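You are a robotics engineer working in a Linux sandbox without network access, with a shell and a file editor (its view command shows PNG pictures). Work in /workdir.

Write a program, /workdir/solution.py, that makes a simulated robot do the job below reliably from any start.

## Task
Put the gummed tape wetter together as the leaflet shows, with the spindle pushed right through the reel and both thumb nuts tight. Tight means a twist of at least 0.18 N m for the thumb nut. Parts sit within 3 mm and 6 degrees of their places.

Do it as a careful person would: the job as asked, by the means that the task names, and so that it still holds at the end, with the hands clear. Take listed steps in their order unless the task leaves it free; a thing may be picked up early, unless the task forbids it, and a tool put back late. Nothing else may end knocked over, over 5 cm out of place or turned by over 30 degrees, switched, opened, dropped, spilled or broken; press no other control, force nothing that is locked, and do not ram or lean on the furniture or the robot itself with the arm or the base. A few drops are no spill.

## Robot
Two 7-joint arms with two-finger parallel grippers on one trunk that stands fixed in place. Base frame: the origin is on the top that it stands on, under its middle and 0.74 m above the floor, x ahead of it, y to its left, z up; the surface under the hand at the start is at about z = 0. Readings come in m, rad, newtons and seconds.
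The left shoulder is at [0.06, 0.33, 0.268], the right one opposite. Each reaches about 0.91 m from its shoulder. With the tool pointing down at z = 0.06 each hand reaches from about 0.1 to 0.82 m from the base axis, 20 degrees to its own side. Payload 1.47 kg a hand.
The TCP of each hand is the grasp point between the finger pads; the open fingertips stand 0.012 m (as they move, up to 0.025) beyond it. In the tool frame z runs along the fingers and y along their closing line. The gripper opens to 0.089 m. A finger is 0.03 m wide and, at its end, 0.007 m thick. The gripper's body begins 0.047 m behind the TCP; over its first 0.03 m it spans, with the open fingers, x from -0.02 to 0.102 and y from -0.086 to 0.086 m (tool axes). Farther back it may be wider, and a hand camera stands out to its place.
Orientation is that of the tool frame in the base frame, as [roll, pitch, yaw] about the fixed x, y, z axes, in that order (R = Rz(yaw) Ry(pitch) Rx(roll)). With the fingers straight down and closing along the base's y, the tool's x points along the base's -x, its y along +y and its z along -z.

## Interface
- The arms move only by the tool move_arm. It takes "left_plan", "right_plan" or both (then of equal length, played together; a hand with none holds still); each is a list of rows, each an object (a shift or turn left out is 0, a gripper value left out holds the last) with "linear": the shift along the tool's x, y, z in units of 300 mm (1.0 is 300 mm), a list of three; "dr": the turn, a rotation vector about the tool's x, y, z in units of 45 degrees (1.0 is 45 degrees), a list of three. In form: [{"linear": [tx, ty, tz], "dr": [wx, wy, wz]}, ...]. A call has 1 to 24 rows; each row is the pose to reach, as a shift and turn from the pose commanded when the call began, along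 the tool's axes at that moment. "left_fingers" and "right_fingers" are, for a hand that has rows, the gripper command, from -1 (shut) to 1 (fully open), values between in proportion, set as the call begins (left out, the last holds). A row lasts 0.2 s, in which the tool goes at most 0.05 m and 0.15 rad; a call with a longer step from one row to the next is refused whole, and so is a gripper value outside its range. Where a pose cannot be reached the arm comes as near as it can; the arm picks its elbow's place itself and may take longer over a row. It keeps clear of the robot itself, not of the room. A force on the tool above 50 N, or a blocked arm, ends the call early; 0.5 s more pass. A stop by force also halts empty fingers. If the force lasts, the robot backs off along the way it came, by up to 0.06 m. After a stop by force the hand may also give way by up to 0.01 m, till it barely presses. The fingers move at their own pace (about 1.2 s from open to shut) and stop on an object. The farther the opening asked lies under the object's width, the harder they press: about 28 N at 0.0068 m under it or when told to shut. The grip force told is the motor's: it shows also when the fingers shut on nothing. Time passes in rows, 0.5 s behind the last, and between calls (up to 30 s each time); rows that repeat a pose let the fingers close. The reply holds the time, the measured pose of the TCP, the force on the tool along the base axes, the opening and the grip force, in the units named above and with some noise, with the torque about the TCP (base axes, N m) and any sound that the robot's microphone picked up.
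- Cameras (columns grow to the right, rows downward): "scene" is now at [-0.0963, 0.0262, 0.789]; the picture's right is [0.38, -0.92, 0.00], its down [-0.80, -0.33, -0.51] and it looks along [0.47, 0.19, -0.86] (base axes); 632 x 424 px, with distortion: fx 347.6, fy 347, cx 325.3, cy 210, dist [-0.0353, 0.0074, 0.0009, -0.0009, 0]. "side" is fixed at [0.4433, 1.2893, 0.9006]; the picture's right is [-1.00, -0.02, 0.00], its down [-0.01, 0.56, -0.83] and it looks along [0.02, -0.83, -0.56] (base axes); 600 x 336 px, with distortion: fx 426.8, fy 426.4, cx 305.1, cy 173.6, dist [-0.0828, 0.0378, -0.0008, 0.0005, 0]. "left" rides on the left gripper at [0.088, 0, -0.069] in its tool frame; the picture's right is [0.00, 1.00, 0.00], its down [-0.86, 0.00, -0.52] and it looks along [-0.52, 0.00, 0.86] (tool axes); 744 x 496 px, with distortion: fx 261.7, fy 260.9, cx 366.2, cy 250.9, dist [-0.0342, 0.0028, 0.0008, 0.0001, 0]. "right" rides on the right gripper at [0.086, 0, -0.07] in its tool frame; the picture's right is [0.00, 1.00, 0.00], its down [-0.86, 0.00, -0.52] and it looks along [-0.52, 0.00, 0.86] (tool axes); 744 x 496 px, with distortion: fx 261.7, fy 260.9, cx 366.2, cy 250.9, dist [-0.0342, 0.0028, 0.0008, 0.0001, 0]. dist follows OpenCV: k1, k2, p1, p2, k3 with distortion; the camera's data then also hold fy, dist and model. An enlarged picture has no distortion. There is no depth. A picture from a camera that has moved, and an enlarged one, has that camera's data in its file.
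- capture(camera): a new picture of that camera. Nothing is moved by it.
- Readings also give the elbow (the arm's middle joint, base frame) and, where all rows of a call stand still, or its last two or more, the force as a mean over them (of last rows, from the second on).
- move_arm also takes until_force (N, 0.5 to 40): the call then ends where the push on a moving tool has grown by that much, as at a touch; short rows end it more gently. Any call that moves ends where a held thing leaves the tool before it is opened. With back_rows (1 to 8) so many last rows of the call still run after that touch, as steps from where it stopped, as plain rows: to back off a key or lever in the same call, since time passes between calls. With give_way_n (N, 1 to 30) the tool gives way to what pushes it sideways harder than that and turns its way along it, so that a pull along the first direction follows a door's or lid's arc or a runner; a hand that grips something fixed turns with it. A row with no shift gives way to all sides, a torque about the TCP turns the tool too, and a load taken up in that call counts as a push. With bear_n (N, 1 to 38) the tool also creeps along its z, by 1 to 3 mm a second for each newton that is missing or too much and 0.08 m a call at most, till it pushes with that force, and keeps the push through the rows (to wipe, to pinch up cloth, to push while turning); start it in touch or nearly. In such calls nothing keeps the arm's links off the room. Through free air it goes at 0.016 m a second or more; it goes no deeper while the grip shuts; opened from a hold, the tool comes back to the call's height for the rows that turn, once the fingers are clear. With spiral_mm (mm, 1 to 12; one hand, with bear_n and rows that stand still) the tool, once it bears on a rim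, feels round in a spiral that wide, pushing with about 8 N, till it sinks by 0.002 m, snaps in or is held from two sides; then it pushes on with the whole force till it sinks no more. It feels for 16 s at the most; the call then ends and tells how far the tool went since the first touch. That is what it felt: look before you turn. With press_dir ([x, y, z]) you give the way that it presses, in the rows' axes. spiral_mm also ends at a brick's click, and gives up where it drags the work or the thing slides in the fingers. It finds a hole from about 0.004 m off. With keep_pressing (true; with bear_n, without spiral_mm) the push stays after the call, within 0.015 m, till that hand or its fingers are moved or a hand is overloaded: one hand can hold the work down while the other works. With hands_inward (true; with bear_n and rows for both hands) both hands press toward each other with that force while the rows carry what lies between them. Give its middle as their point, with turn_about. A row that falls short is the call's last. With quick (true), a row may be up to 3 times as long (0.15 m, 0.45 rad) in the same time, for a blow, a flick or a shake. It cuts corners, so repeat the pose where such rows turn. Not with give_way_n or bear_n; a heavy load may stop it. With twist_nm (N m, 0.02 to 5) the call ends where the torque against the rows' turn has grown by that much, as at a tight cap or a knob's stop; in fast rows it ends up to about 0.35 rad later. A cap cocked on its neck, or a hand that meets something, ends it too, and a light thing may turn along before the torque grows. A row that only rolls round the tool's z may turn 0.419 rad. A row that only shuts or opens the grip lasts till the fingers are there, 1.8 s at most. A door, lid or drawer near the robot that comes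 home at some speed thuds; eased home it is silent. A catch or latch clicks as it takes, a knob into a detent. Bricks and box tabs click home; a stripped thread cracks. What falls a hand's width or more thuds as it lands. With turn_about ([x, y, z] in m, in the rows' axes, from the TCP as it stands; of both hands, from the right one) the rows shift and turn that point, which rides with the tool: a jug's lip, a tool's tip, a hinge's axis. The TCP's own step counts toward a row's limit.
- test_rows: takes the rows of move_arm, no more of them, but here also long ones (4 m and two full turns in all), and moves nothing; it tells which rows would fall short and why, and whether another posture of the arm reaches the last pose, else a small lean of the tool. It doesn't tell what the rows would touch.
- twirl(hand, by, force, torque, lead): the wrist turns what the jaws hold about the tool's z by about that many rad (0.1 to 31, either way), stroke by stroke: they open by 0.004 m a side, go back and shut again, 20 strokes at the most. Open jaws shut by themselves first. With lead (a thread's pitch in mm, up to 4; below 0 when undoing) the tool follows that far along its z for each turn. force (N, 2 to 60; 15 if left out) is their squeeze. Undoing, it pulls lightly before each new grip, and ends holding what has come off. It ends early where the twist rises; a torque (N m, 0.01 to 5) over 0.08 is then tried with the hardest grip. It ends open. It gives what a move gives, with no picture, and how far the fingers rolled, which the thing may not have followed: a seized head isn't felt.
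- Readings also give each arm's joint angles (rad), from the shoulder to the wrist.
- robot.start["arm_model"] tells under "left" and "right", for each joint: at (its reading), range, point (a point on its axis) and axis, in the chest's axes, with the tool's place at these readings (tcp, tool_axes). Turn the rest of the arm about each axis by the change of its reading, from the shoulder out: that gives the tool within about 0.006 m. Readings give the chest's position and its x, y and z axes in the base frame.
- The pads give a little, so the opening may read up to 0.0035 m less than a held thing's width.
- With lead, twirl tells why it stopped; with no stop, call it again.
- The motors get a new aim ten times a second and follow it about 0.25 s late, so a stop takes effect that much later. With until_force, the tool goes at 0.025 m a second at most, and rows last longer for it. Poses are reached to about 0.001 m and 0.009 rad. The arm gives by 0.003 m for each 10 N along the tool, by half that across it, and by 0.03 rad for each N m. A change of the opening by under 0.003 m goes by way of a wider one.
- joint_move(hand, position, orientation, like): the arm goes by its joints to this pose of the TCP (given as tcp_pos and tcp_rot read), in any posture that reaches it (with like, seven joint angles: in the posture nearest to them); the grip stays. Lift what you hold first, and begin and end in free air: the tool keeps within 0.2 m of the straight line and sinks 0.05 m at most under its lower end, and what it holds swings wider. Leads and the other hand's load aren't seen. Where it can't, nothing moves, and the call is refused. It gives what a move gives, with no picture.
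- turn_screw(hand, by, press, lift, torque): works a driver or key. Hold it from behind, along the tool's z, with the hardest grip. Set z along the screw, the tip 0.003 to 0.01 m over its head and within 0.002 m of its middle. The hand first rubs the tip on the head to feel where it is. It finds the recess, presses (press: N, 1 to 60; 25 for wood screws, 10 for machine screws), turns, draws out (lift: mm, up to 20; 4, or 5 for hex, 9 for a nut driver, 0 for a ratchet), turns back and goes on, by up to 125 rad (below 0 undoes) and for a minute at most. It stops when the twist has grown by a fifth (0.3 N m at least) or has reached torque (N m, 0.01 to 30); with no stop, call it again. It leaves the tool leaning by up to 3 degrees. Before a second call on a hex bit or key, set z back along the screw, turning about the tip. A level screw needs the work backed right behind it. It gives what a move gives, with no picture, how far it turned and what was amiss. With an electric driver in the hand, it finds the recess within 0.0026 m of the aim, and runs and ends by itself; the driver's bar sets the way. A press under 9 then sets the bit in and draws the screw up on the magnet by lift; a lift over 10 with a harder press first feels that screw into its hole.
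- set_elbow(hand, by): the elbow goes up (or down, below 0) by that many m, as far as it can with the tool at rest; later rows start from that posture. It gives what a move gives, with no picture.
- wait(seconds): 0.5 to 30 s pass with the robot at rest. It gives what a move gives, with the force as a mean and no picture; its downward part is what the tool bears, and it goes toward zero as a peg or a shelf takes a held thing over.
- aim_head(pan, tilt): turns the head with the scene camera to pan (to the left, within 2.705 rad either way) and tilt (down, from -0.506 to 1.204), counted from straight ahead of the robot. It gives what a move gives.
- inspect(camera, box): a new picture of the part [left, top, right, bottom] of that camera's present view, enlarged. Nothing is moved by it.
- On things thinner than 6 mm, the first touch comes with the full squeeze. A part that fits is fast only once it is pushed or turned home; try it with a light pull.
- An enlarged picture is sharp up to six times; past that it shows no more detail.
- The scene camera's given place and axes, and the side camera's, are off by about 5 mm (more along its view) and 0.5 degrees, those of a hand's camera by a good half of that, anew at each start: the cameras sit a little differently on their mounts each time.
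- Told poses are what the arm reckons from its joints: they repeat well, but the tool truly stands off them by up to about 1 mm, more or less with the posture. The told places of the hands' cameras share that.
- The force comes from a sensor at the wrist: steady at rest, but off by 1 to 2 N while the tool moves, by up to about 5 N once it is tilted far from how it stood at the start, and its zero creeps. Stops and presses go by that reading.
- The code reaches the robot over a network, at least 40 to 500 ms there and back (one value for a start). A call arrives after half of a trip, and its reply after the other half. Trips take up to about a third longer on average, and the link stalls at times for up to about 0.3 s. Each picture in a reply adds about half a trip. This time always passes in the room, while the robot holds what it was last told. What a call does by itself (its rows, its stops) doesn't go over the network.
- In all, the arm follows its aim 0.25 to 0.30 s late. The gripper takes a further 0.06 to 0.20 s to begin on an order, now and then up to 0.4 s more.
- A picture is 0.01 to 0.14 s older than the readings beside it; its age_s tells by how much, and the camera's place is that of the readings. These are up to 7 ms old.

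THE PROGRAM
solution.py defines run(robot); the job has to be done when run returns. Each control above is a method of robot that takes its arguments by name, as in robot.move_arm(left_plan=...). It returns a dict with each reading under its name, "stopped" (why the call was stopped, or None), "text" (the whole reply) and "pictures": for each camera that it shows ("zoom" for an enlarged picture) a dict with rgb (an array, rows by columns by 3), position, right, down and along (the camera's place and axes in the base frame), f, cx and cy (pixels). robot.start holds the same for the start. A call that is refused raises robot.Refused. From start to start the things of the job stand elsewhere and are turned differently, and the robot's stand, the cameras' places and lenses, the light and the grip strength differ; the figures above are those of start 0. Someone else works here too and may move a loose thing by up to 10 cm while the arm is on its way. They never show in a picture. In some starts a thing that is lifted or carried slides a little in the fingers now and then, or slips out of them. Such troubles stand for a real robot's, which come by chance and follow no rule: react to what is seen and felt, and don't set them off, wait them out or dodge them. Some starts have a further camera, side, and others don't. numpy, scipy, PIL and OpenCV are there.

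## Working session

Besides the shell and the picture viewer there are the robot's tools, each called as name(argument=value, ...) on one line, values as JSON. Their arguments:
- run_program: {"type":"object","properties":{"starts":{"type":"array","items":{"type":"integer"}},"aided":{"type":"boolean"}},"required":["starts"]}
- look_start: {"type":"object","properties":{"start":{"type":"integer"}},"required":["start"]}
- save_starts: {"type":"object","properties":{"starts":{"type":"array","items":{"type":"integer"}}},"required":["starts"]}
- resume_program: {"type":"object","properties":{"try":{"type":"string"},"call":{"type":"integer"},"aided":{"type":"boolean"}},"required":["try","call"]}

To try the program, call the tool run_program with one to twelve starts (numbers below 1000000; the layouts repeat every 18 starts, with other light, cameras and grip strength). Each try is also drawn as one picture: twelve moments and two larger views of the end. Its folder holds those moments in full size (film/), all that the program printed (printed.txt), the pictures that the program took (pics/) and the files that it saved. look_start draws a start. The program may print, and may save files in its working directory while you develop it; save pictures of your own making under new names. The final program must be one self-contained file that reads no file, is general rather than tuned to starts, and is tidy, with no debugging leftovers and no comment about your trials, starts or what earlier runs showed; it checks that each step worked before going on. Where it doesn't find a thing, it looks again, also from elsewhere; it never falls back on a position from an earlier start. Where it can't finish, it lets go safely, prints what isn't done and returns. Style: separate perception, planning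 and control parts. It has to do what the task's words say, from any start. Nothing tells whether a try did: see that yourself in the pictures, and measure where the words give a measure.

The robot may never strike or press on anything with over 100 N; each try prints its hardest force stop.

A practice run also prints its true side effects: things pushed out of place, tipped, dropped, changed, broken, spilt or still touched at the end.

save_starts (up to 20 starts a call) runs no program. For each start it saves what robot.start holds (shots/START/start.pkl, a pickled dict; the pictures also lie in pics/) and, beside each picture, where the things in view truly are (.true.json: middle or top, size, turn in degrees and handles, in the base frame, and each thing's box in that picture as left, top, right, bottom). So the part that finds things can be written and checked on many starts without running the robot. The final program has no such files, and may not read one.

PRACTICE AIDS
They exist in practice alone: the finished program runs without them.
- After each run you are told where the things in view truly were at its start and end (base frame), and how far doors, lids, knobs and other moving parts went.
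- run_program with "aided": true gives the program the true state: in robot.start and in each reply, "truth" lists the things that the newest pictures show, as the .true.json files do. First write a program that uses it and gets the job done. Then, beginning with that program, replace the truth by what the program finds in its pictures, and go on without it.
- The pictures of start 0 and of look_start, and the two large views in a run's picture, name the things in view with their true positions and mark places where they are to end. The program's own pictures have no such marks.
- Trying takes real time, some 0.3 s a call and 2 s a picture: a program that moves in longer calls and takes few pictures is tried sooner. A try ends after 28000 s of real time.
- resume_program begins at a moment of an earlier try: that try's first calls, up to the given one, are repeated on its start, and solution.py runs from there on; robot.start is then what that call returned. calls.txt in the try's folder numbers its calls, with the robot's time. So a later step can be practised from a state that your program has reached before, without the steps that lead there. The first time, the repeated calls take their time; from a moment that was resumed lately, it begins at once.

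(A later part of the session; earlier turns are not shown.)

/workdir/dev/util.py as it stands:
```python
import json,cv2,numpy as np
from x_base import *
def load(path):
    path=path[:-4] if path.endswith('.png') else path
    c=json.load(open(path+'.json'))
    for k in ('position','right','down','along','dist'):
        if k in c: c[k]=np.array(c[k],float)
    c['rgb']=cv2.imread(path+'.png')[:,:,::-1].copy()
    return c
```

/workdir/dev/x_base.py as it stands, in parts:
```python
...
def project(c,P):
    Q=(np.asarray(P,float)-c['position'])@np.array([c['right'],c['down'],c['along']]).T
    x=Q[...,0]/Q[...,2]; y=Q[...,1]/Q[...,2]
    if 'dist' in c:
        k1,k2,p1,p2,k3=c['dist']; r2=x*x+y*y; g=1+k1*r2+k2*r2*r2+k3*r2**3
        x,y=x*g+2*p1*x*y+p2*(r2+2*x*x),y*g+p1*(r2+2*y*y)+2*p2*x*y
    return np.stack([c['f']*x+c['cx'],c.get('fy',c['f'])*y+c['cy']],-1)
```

View /workdir/tmp/a.png

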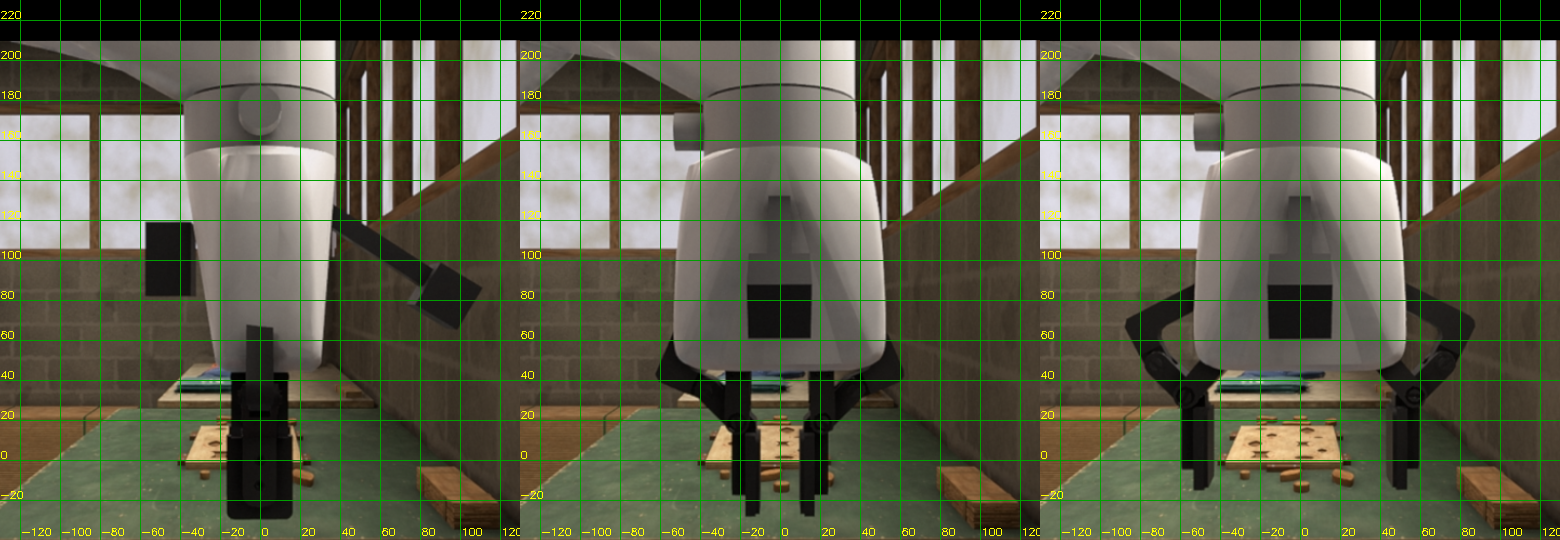

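View /workdir/tmp/b.png

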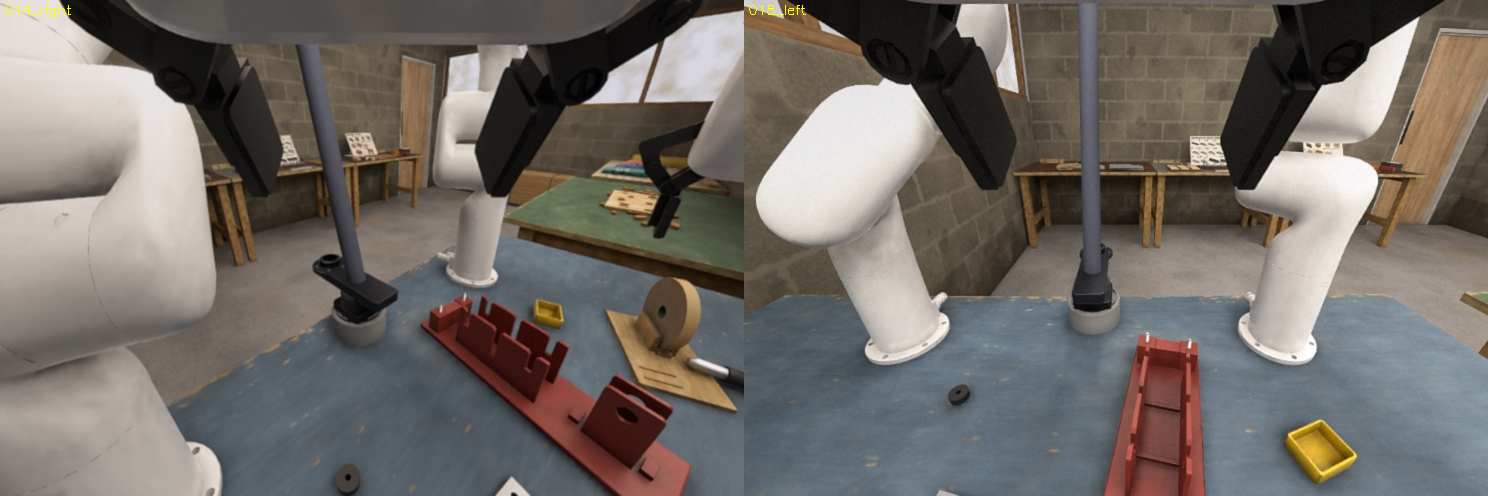

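```bash
cd /workdir/dev; python3 - <<'EOF'
from util import *
from scipy.optimize import least_squares
a=load('../runs/006_start17/pics/014_right'); b=load('../runs/006_start17/pics/018_left')
def ua(x,y): return np.array([743-x,495-y])
def ub(x,y): return np.array([743-(x-744),495-y])
for n,p,q in (('front R',(377,305),(1074,296)),('front L',(397,294),(1112,296)),('pole foot',(357,279),(1092,271)),('back knob',(327,259),(1094,250)),('foot top',(359,315),(1095,306)),('Lbase',(472,276),(1278,341))):
    s=least_squares(lambda P:np.r_[project(a,P)-ua(*p),project(b,P)-ub(*q)],[0,0,.1]); print(n,s.x.round(3),s.fun.round(1))
for p in ((308,48),(330,150)):
    s=least_squares(lambda P:project(a,np.array([P[0],0,P[1]]))-ua(*p),[0,.3]); print(s.x.round(3))
for p in ((1070,318),(1120,318),(1096,334)):
    s=least_squares(lambda P:project(b,np.array([P[0],P[1],0]))-ub(*p),[0,.0]); print(s.x.round(3))
import pickle
for i in (0,3,9):
    m=pickle.load(open(f'../shots/{i}/start.pkl','rb'))['arm_model']; print(m['left']['point'][:2],m['right']['point'][:2])
EOF
```

```text
front R [ 0.073 -0.024  0.101] [-0.2 -0.6 -0.2  0.7]
front L [0.06  0.035 0.089] [ 0.3  1.2  0.3 -1.2]
pole foot [ 0.002 -0.002  0.106] [-0.1 -0.5 -0.1  0.6]
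back knob [-0.081 -0.006  0.113] [-0.3 -1.8 -0.4  2. ]
foot top [ 0.001 -0.     0.026] [-0.1 -0.5 -0.1  0.5]
Lbase [ 0.059  0.344 -0.013] [ 0.  0.  0. -0.]
[-0.092  0.454]
[-0.054  0.316]
[ 0.008 -0.051]
[0.008 0.049]
[0.052 0.005]
[[0.06, 0.33, 0.0], [0.06, 0.33, 0.0]] [[0.06, -0.33, 0.0], [0.06, -0.33, 0.0]]
[[0.06, 0.33, 0.0], [0.06, 0.33, 0.0]] [[0.06, -0.33, 0.0], [0.06, -0.33, 0.0]]
[[0.06, 0.33, 0.0], [0.06, 0.33, 0.0]] [[0.06, -0.33, 0.0], [0.06, -0.33, 0.0]]
```

```bash
mkdir -p /workdir/src; cd /workdir/src; cat > 0_head.py <<'EOF'
"""Puts the gummed tape wetter together as its leaflet shows.

The file has five parts: geometry, the shapes of things, perception, planning and control.
Poses are 4 x 4 matrices in the base frame, lengths are in metres, except that shapes are
drawn in millimetres.
"""
from dataclasses import dataclass, field
from functools import lru_cache
from itertools import product

import cv2
import numpy as np
from numpy.linalg import inv, norm
from scipy.spatial.transform import Rotation

MM = 0.001
DEG = np.pi / 180
HANDS = ("left", "right")
X, Y, Z = np.eye(3)


class Setback(Exception):
    """A step did not work out; it may be tried again in another way."""


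# =============================================================================================
# Geometry
# =============================================================================================

def pose(position=(0, 0, 0), turn=(0, 0, 0)):
    """The pose at a position, turned by a rotation vector."""
    result = np.eye(4)
    result[:3, :3] = cv2.Rodrigues(np.asarray(turn, float))[0]
    result[:3, 3] = position
    return result


def turned(axis, angle):
    return pose(turn=np.asarray(axis) * angle)


def shifted(place, by):
    """A pose moved along the base axes."""
    return pose(by) @ place


def apply(place, points):
    return np.asarray(points) @ place[:3, :3].T + place[:3, 3]


def rotvec(place):
    return Rotation.from_matrix(place[:3, :3]).as_rotvec()


def yaw_of(place):
    return np.arctan2(-place[0, 1], place[1, 1])


def unit(vectors):
    return vectors / (norm(vectors, axis=-1, keepdims=True) + 1e-12)


def angle_between(a, b):
    return np.arccos(np.clip(unit(a) @ unit(b), -1, 1))


def apart(a, b):
    return norm(a[:3, 3] - b[:3, 3])


def grid(*axes):
    """All combinations of the given values, one to a row."""
    return np.stack(np.meshgrid(*axes, indexing="ij"), -1).reshape(-1, len(axes)).astype(float)


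class Shape:
    """A rigid body: convex solids that hide and obstruct, and the edges that pictures show of it."""

    def __init__(self):
        self.normals, self.offsets, self.firsts = np.zeros((0, 3)), np.zeros(0), []
        self.corners = []
        self.edges = np.zeros((0, 2, 3))
        self.cones = []

    def solid(self, normals, offsets, corners):
        self.firsts.append(len(self.offsets))
        self.normals = np.vstack([self.normals, normals])
        self.offsets = np.r_[self.offsets, np.asarray(offsets) * MM]
        self.corners.append(np.asarray(corners) * MM)
        return self

    def line(self, points, closed=False):
        points = np.asarray(points, float) * MM
        edges = np.stack([points, np.roll(points, -1, 0)], 1)
        self.edges = np.vstack([self.edges, edges if closed else edges[:-1]])
        return self

    def ring(self, centre, radius, axis, sides=24):
        angles = np.arange(sides) * 2 * np.pi / sides
        across = np.cross(axis, X)
        return self.line(centre + radius * (np.outer(np.cos(angles), X) + np.outer(np.sin(angles), across)), True)

    def box(self, xs, ys, zs, edges=True):
        low, high = np.sort([xs, ys, zs], 1).T
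        if edges:
            plan = [(xs[0], ys[0]), (xs[1], ys[0]), (xs[1], ys[1]), (xs[0], ys[1])]
            for z in zs:
                self.line([(x, y, z) for x, y in plan], True)
            for x, y in plan:
                self.line([(x, y, z) for z in zs])
        return self.solid(np.vstack([np.eye(3), -np.eye(3)]), np.r_[high, -low], grid(xs, ys, zs))

    def revolve(self, profile, centre=(0, 0, 0), axis=Y, sides=24):
        """A turned body from (station along the axis, radius) pairs."""
        centre = np.asarray(centre, float)
        angles = np.arange(sides) * 2 * np.pi / sides
        radial = np.outer(np.cos(angles), X) + np.outer(np.sin(angles), np.cross(axis, X))
        for station, radius in profile:
            self.ring(centre + station * axis, radius, axis, sides)
        for (s0, r0), (s1, r1) in zip(profile, profile[1:]):
            if s1 > s0:
                ends = centre + s0 * axis, centre + s1 * axis
                rims = ends[0] + r0 * radial, ends[1] + r1 * radial
                normals = unit(radial - axis * (r1 - r0) / (s1 - s0))
                offsets = np.r_[(normals * rims[0]).sum(1), -ends[0] @ axis, ends[1] @ axis]
                self.solid(np.vstack([normals, -axis, axis]), offsets, np.vstack(rims))
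                self.cones.append((ends[0] * MM, r0 * MM, ends[1] * MM, r1 * MM))
        return self

    def outline(self, eye, step):
        """Points on the edges and on the limbs of turned surfaces, with their directions."""
        edges = [self.edges]
        for start, r0, end, r1 in self.cones:
            axis = unit(end - start)
            along = (eye - start) @ axis
            outward = eye - start - along * axis
            cosine = (r0 + (r1 - r0) * along / norm(end - start)) / (norm(outward) + 1e-9)
            if abs(cosine) < 1:
                for sine in np.sqrt(1 - cosine ** 2) * np.array([-1, 1]):
                    radial = cosine * unit(outward) + sine * np.cross(axis, unit(outward))
                    edges.append([[start + r0 * radial, end + r1 * radial]])
        edges = np.vstack(edges)
        spans = edges[:, 1] - edges[:, 0]
        ends = np.cumsum(norm(spans, axis=1))
        stations = np.arange(step / 2, ends[-1], step)
        index = np.searchsorted(ends, stations)
        directions = unit(spans[index])
        return edges[index, 1] - directions * (ends[index] - stations)[:, None], directions

    def hides(self, points, eye, grow=0.0):
        """Which points lie behind or inside a solid, seen from the eye."""
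        closing = (eye - points) @ self.normals.T + 1e-12
        crossing = (self.offsets + grow - points @ self.normals.T) / closing
        enter = np.maximum.reduceat(np.where(closing < 0, crossing, 0), self.firsts, 1)
        leave = np.minimum.reduceat(np.where(closing > 0, crossing, 1), self.firsts, 1)
        return (np.maximum(enter, 0) < np.minimum(leave, 1)).any(1)

    def distance(self, points):
        """A lower bound of each point's distance from the body, negative inside it."""
        return np.maximum.reduceat(points @ self.normals.T - self.offsets, self.firsts, 1).min(1)

    def hull_points(self):
        return np.vstack(self.corners)
EOF
cat > 1_shapes.py <<'EOF'


# =============================================================================================
# The shapes of things (millimetres)
# =============================================================================================
# The frame's origin lies under its middle, with x from the reel toward the tear bar. The parts
# have their origins in their middles, and whatever is round has its axis along y.

REEL_X, BORE_Z, CHEEK_Y = -110.2, 75.0, 14.0
SLOTS = ((-12.0, 55.6), (40.0, 37.7), (92.0, 55.6))
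FLOOR_Z, WALL_Z = 12.0, 85.6
BED_X, BED_Z, STUD_Y, STUD_Z = 147.0, 49.5, 31.0, 65.0
SHOULDER_Y, AXLE_R = 2.6, 3.8


def frame_shape():
    shape = Shape().box((-174.6, 174.6), (-49.6, 49.6), (0.5, FLOOR_Z))
    shape.box((BED_X - 9.8, BED_X + 9.8), (-18, 18), (FLOOR_Z, 47.4))
    profile = [(-32, FLOOR_Z), (-32, WALL_Z - 3.5), (-28.5, WALL_Z)]
    for x, z in SLOTS:
        profile += [(x - 8.1, WALL_Z), (x - 4.55, WALL_Z - 3.5), (x - 4.55, z),
                    (x + 4.55, z), (x + 4.55, WALL_Z - 3.5), (x + 8.1, WALL_Z)]
    profile += [(104.3, WALL_Z), (107.8, WALL_Z - 3.5), (107.8, FLOOR_Z)]
    cheek = [(-26, FLOOR_Z), (-26, 92), (-24.8, 94.8), (-22, 96), (22, 96), (24.8, 94.8), (26, 92), (26, FLOOR_Z)]
    for side in (-1, 1):
        for y in (10 * side, CHEEK_Y * side):
            shape.line([(REEL_X + x, y, z) for x, z in cheek], True)
            shape.ring((REEL_X, y, BORE_Z), 9.8, Y)
        shape.box((REEL_X - 26, REEL_X + 26), (10 * side, CHEEK_Y * side), (0, 96), False)
        shape.box((REEL_X + 31.2 * side, REEL_X + 42.8 * side), (-9.7, 9.7), (FLOOR_Z, 19.4))
        wall = 23.4 * side, 28.2 * side
        for y in wall:
            shape.line([(x, y, z) for x, z in profile], True)
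        start = -32
        for x, z in SLOTS:
            shape.box((start, x - 4.55), wall, (0, WALL_Z), False).box((x - 6, x + 6), wall, (0, z), False)
            start = x + 4.55
        shape.box((start, 107.8), wall, (0, WALL_Z), False)
        shape.box((BED_X - 11.7, BED_X + 11.7), (18.2 * side, 43.8 * side), (FLOOR_Z, BED_Z))
        shape.revolve([(BED_Z, 3), (STUD_Z - 1, 3), (STUD_Z, 2)], (BED_X, STUD_Y * side, 0), Z, 12)
    return shape


def roller_shape(radius):
    half = [(16.3, radius), (17, radius - 0.7), (17, 6), (20.5, 6), (22.4, AXLE_R), (34, AXLE_R)]
    return Shape().revolve([(-y, r) for y, r in half[::-1]] + half)


def reel_shape():
    return Shape().revolve([(-8, 60), (8, 60)], sides=64).ring((0, -8, 0), 11.2, Y).ring((0, 8, 0), 11.2, Y)


def spindle_shape():
    return Shape().revolve([(-46, 12.3), (SHOULDER_Y, 12.3), (SHOULDER_Y, 9.3), (35.6, 9.3), (46, 5)])


def trough_shape():
    shape = Shape().box((-27, 27), (-21.5, 21.5), (-11, -9), False)
    for x, y, z in ((27.9, 22.5, 10.3), (25.4, 20, 10.3), (27.9, 22.5, -10)):
        shape.line([(sx * (x - a), sy * (y - 3 + a), z) for sx, sy, cuts in
                    ((1, 1, (0, 3)), (-1, 1, (3, 0)), (-1, -1, (0, 3)), (1, -1, (3, 0))) for a in cuts], True)
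    for side in (-1, 1):
        shape.box((25.4 * side, 27.9 * side), (-20, 20), (-10, 10.3), False)
        shape.box((-25.4, 25.4), (20 * side, 22.5 * side), (-10, 10.3), False)
    return shape


def bar_shape():
    shape = Shape().box((-12, 12), (-45, 45), (-4.5, 4.5))
    for y, z in product((-STUD_Y, STUD_Y), (-4.5, 4.5)):
        shape.ring((0, y, z), 3.8, Z)
    return shape


def nut_shape():
    shape = Shape().revolve([(-7.5, 12.6), (7.5, 12.6)], axis=Z)
    shape.edges, shape.cones = shape.edges[:0], []
    for z in (-7.5, 7.5):
        shape.ring((0, 0, z), 12.85, Z).ring((0, 0, z), 3.35, Z)
    return shape


def leaflet_shape():
    foot, top = (-96.5, 1), (38, 265)
    corners = [(x, *foot) for x in (-210, 210)] + [(x, *top) for x in (210, -210)]
    front = unit(np.array([0, foot[1] - top[1], top[0] - foot[0]]))
    shape = Shape().line(corners, True)
    return shape.solid([X, -X, Y, Z, -Z, front], [210, 210, 96.5, 265, 0, front @ corners[0]], corners)


def finger_reach(opening):
    """How far the fingertips stand beyond the TCP; the linkage pushes them out as they shut."""
    return 0.012 + 0.055 * (np.sqrt(1 - ((opening / 2 - 0.009) / 0.055) ** 2) - 0.764)


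@lru_cache(None)
def hand_shape(opening_mm):
    """The gripper in the tool frame, without its camera."""
    tip = finger_reach(opening_mm * MM) / MM
    shape = Shape().box((-26, 33), (-53, 53), (-80, -46)).box((-38, 38), (-53, 53), (-185, -80))
    shape.box((-58, -30), (-16, 16), (-121, -81))
    for side in (-1, 1):
        def across(near, far):
            return side * (opening_mm / 2 + near), side * (opening_mm / 2 + far)
        shape.box((-15.5, 15.5), across(0, 7.5), (tip - 11, tip))
        shape.box((-16, 16), across(0, 14), (tip - 41, tip - 11))
        shape.box((-15, 15), across(3, 22), (tip - 53, tip - 41))
        shape.box((-15, 15), across(3, 37), (tip - 63, tip - 53))
        shape.box((-14, 14), across(3, 53 - opening_mm / 9), (tip - 90, tip - 63))
    return shape


CAMERA_BODY = Shape().box((75, 112), (-17, 17), (-100, -62)).box((38, 80), (-7, 7), (-128, -92))
POST = Shape().revolve([(0, 52), (40, 52)], axis=Z).box((-100, 73), (-32, 32), (40, 112))
POLE = np.array([[0, 0, 0.1], [-0.17, 0, 0.75]])
EOF
cat > 2_fit.py <<'EOF'


# =============================================================================================
# Perception: pictures, and fitting the edges of a shape to them
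# =============================================================================================

def camera_pose(data):
    result = pose(data["position"])
    result[:3, :3] = np.column_stack([data["right"], data["down"], data["along"]])
    return result


class Picture:
    """A picture with its camera. That of a hand's camera knows where the fingers stood."""

    def __init__(self, data, mount=None, tool=None, opening=0.0):
        self.rgb = np.asarray(data["rgb"])
        self.size = np.array(self.rgb.shape[1::-1])
        self.focal = np.array([data["f"], data.get("fy", data["f"])])
        self.centre = np.array([data["cx"], data["cy"]])
        self.dist = np.asarray(data.get("dist", np.zeros(5)), float)
        self.told = camera_pose(data)
        self.place = self.told if mount is None else self.told @ mount
        self.tool = tool
        self.blockers = [] if tool is None else [(hand_shape(round(opening / MM)), tool)]
        self.levels = []

    @property
    def eye(self):
        return self.place[:3, 3]

    def project(self, points):
        """Pixels and depths of points; whatever lies far out of view gets the pixel (-1, -1)."""
        local = (points - self.eye) @ self.place[:3, :3]
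        depth = local[..., 2]
        x, y = local[..., 0] / np.maximum(depth, 1e-6), local[..., 1] / np.maximum(depth, 1e-6)
        k1, k2, p1, p2, k3 = self.dist
        r2 = np.minimum(x * x + y * y, 4.0)
        gain = 1 + r2 * (k1 + r2 * (k2 + r2 * k3))
        bent = np.stack([x * gain + 2 * p1 * x * y + p2 * (r2 + 2 * x * x),
                         y * gain + 2 * p2 * x * y + p1 * (r2 + 2 * y * y)], -1)
        return np.where((r2 < 4.0)[..., None], bent * self.focal + self.centre, -1.0), depth

    def inside(self, pixels, border=0):
        return ((pixels >= border) & (pixels <= self.size - 1 - border)).all(-1)

    def rays(self, pixels):
        matrix = np.array([[self.focal[0], 0, self.centre[0]], [0, self.focal[1], self.centre[1]], [0, 0, 1]])
        flat = cv2.undistortPoints(np.asarray(pixels, float).reshape(-1, 1, 2), matrix, self.dist)[:, 0]
        return np.c_[flat, np.ones(len(flat))] @ self.place[:3, :3].T

    def on_plane(self, pixels, height):
        rays = self.rays(pixels)
        return self.eye + rays * ((height - self.eye[2]) / np.minimum(rays[:, 2], -1e-3))[:, None]

    def blocked(self, points, others=()):
        result = np.zeros(len(points), bool)
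        for shape, place in [*self.blockers, *others]:
            back = inv(place)
            result |= shape.hides(apply(back, points), apply(back, self.eye), 0.8 * MM)
        return result

    def level(self, index):
        """The picture halved so many times, with the dark tones stretched, and the slope of its grain."""
        while len(self.levels) <= index:
            if self.levels:
                image = cv2.pyrDown(self.levels[-1][0])
            else:
                image = cv2.GaussianBlur(np.sqrt(self.rgb.astype(np.float32) / 255 + 0.02), (0, 0), 0.7)
            grain = np.median(norm(image[::4, 2::4] - image[::4, :-2:4], axis=2)) / 2
            self.levels.append((image, max(grain, 0.0008)))
        return self.levels[index]


@dataclass
class Fit:
    place: np.ndarray
    support: float      # the share of the edges in view that the pictures bear out
    length: float       # how much edge was in view
    mount: np.ndarray   # the correction of the camera's mount, where that was fitted too


def visible_edges(shape, place, picture, others, step):
    """Points on the edges that the picture should show, in the shape's frame, and their directions."""
    eye = apply(inv(place), picture.eye)
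    points, directions = shape.outline(eye, step)
    keep = picture.inside(picture.project(apply(place, points))[0], 4)
    keep &= norm(np.cross(directions, unit(points - eye)), axis=1) > 0.3
    points, directions = points[keep], directions[keep]
    if len(points):
        keep = ~shape.hides(points, eye, -0.25 * MM) & ~picture.blocked(apply(place, points), others)
        points, directions = points[keep], directions[keep]
    return points, directions


def seek_edges(picture, points, directions, span):
    """Looks across each edge point, within the span, for the picture's edge.

    Returns the direction in which a shift of the point shows, how far along it the edge lies, and
    how distinct it is (0 to 1).
    """
    pixels, depth = picture.project(points)
    along = unit(picture.project(points + 1e-4 * directions)[0] - pixels)
    across = np.c_[along[:, 1], -along[:, 0]]
    reach = span * picture.focal[0] / np.median(depth)
    level = int(max(0, np.ceil(np.log2(reach / 9))))
    image, grain = picture.level(level)
    reach = max(reach / 2 ** level, 2.0)
    steps = np.arange(-np.ceil(reach) - 2, np.ceil(reach) + 3)
    profile = 0
    for aside in (-2.25, -0.75, 0.75, 2.25):
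        spots = (pixels / 2 ** level + aside * along)[:, None] + steps[:, None] * across[:, None]
        profile = profile + cv2.remap(image, spots.astype(np.float32), None, cv2.INTER_LINEAR,
                                      borderMode=cv2.BORDER_REPLICATE)
    slope = norm(profile[:, 2:] - profile[:, :-2], axis=2) / 8
    before, here, after = slope[:, :-2], slope[:, 1:-1], slope[:, 2:]
    merit = ((here >= before) & (here > after)) * np.sqrt(here) * np.exp(-(steps[2:-2] / reach) ** 2)
    best = np.arange(len(points)), merit.argmax(1)
    nudge = 0.5 * (before[best] - after[best]) / (before[best] - 2 * here[best] + after[best] - 1e-9)
    offset = (steps[2:-2][best[1]] + np.clip(nudge, -0.5, 0.5)) * 2 ** level * depth / picture.focal[0]
    distinct = np.clip((here[best] / grain - 1.3) / 3, 0, 1) * (merit[best] > 0)
    flat = (pixels - picture.centre) / picture.focal
    return np.c_[across, -(across * flat).sum(1)] @ picture.place[:3, :3].T, offset, distinct


def fit_edges(shape, guess, pictures, slack, spans, others=(), axes=None, mount_slack=(0,) * 6):
    """Moves a shape from the guess till its edges lie on those of the pictures.

    slack: how far the guess may be off, as three shifts and three turns along the given axes (the
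    shape's own if left out). spans: how far to look for edges, round by round. With mount_slack the
    mount of the camera that took the pictures is fitted as well.
    """
    axes = (guess if axes is None else axes)[:3, :3]
    scale = np.r_[slack, mount_slack]
    step = np.clip(norm(np.ptp(shape.hull_points(), axis=0)) / 90, 0.7 * MM, 3 * MM)
    cameras = [picture.place for picture in pictures]
    state, place, support, count = np.zeros(12), guess, 0.0, 0
    for span in spans:
        views = [(p, *visible_edges(shape, place, p, others, step)) for p in pictures]
        views = [view for view in views if len(view[1])]
        count = sum(len(view[1]) for view in views)
        if count < 12:
            support = 0.0
            break
        for _ in range(2):
            rows, offsets, weights, fine = [], [], [], []
            for picture, points, directions in views:
                points = apply(place, points)
                normal, offset, distinct = seek_edges(picture, points, directions @ place[:3, :3].T, span)
                lens = picture.place[:3, :3]
                rows.append(np.c_[normal @ axes, np.cross(points - place[:3, 3], normal) @ axes,
                                  -normal @ lens, -np.cross(points - picture.eye, normal) @ lens] * scale)
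                offsets.append(offset)
                weights.append(distinct)
                fine.append(np.maximum(0.9 * norm(points - picture.eye, axis=1) / picture.focal[0], 0.45 * MM))
            rows, offsets, weights, fine = map(np.concatenate, (rows, offsets, weights, fine))
            width = np.maximum(span / 3, fine / 2)
            change = np.zeros(12)
            for _ in range(4):
                pull = weights / (width ** 2 + (offsets - rows @ change) ** 2) / 6
                change = np.linalg.solve(rows.T * pull @ rows + np.eye(12), rows.T * pull @ offsets - state)
            support = np.mean(weights * np.exp(-0.5 * ((offsets - rows @ change) / fine) ** 2))
            state += change
            shift, turn, *mount = (state * scale).reshape(4, 3)
            place = pose(guess[:3, 3] + axes @ shift, axes @ turn) @ pose(-guess[:3, 3]) @ guess
            for picture, camera in zip(pictures, cameras):
                picture.place = camera @ pose(*mount)
    for picture, camera in zip(pictures, cameras):
        picture.place = camera
    return Fit(place, support, count * step, pose(*(state * scale)[6:].reshape(2, 3)))
EOF
cd ../dev; cat > lib.py <<'EOF'
"""dev: load the sources as one module namespace, plus drawing helpers"""
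import glob,json,os,sys,pickle,time
_here=os.path.dirname(os.path.abspath(__file__))
exec(compile(''.join(open(f).read() for f in sorted(glob.glob(_here+'/../src/*.py'))),'all_src','exec'))
def rawpic(path):
    path=path[:-4] if path.endswith('.png') else path
    c=json.load(open(path+'.json')); c['rgb']=cv2.imread(path+'.png')[:,:,::-1].copy(); return c
def draw(pic,items,others=(),gamma=.75):
    im=(255*(pic.rgb[:,:,::-1]/255.)**gamma).astype(np.uint8).copy()
    for (shape,place),col in zip(items,[(0,255,0),(255,0,255),(0,255,255),(255,255,0)]*9):
        P,_=visible_edges(shape,place,pic,others,max(.7e-3,4*norm(place[:3,3]-pic.eye)/pic.focal[0]))
        for u in pic.project(apply(place,P))[0]: cv2.circle(im,(int(u[0]*16),int(u[1]*16)),14,col,-1,cv2.LINE_AA,4)
    return im
def sheet(ims,path,cols=3,w=620):
    h=int(w*2/3); ims=[cv2.resize(i,(w,h),interpolation=cv2.INTER_AREA) for i in ims]
    cols=min(cols,len(ims))
    while len(ims)%cols: ims.append(ims[0]*0)
    cv2.imwrite(path,np.vstack([np.hstack(ims[i:i+cols]) for i in range(0,len(ims),cols)]))
EOF
cat > t1.py <<'EOF'
from lib import *
np.set_printoptions(precision=2,suppress=True,linewidth=150)
F=frame_shape()
g=pose((.265,.09,0),Z*167*DEG)
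for names in (['004_zoom','008_zoom','011_zoom','014_zoom','015_zoom','017_zoom','021_zoom','022_zoom','023_zoom'],['007_left','013_left','020_left']):
    pics=[Picture(rawpic(f'../runs/004_start17/pics/{n}')) for n in names]
    t=time.time()
    f=fit_edges(F,g,pics,(.01,.01,0,0,0,.03),(.012,.008,.005,.003,.0015,.001),mount_slack=(.004,.004,.008,.006,.006,.006))
    print(time.time()-t,f.support,f.length,f.place[:3,3]*1000,yaw_of(f.place)/DEG,f.mount[:3,3]*1000,rotvec(f.mount)*1000)
Lf=leaflet_shape()
pics=[Picture(rawpic(p),m) for p,m in (('../runs/003_start17/pics/003_left',f.mount),('../runs/002_start17/pics/004_zoom',None))]
sheet([draw(p,[(Lf,pose((.662,-.021,0),Z*-92*DEG))]) for p in pics],'../tmp/a.png',w=700)
EOF
python3 t1.py
```

```text
0.3192129135131836 0.8545675487353224 9.753 [265.3  90.3   0. ] 167.44492568539155 [-0.69 -1.94  7.14] [-1.68 -5.17  2.7 ]
0.20140671730041504 0.802334155584346 10.716000000000001 [265.42  90.4    0.  ] 167.3007872541514 [-0.32 -1.92  6.9 ] [-3.25 -6.26  4.58]
```

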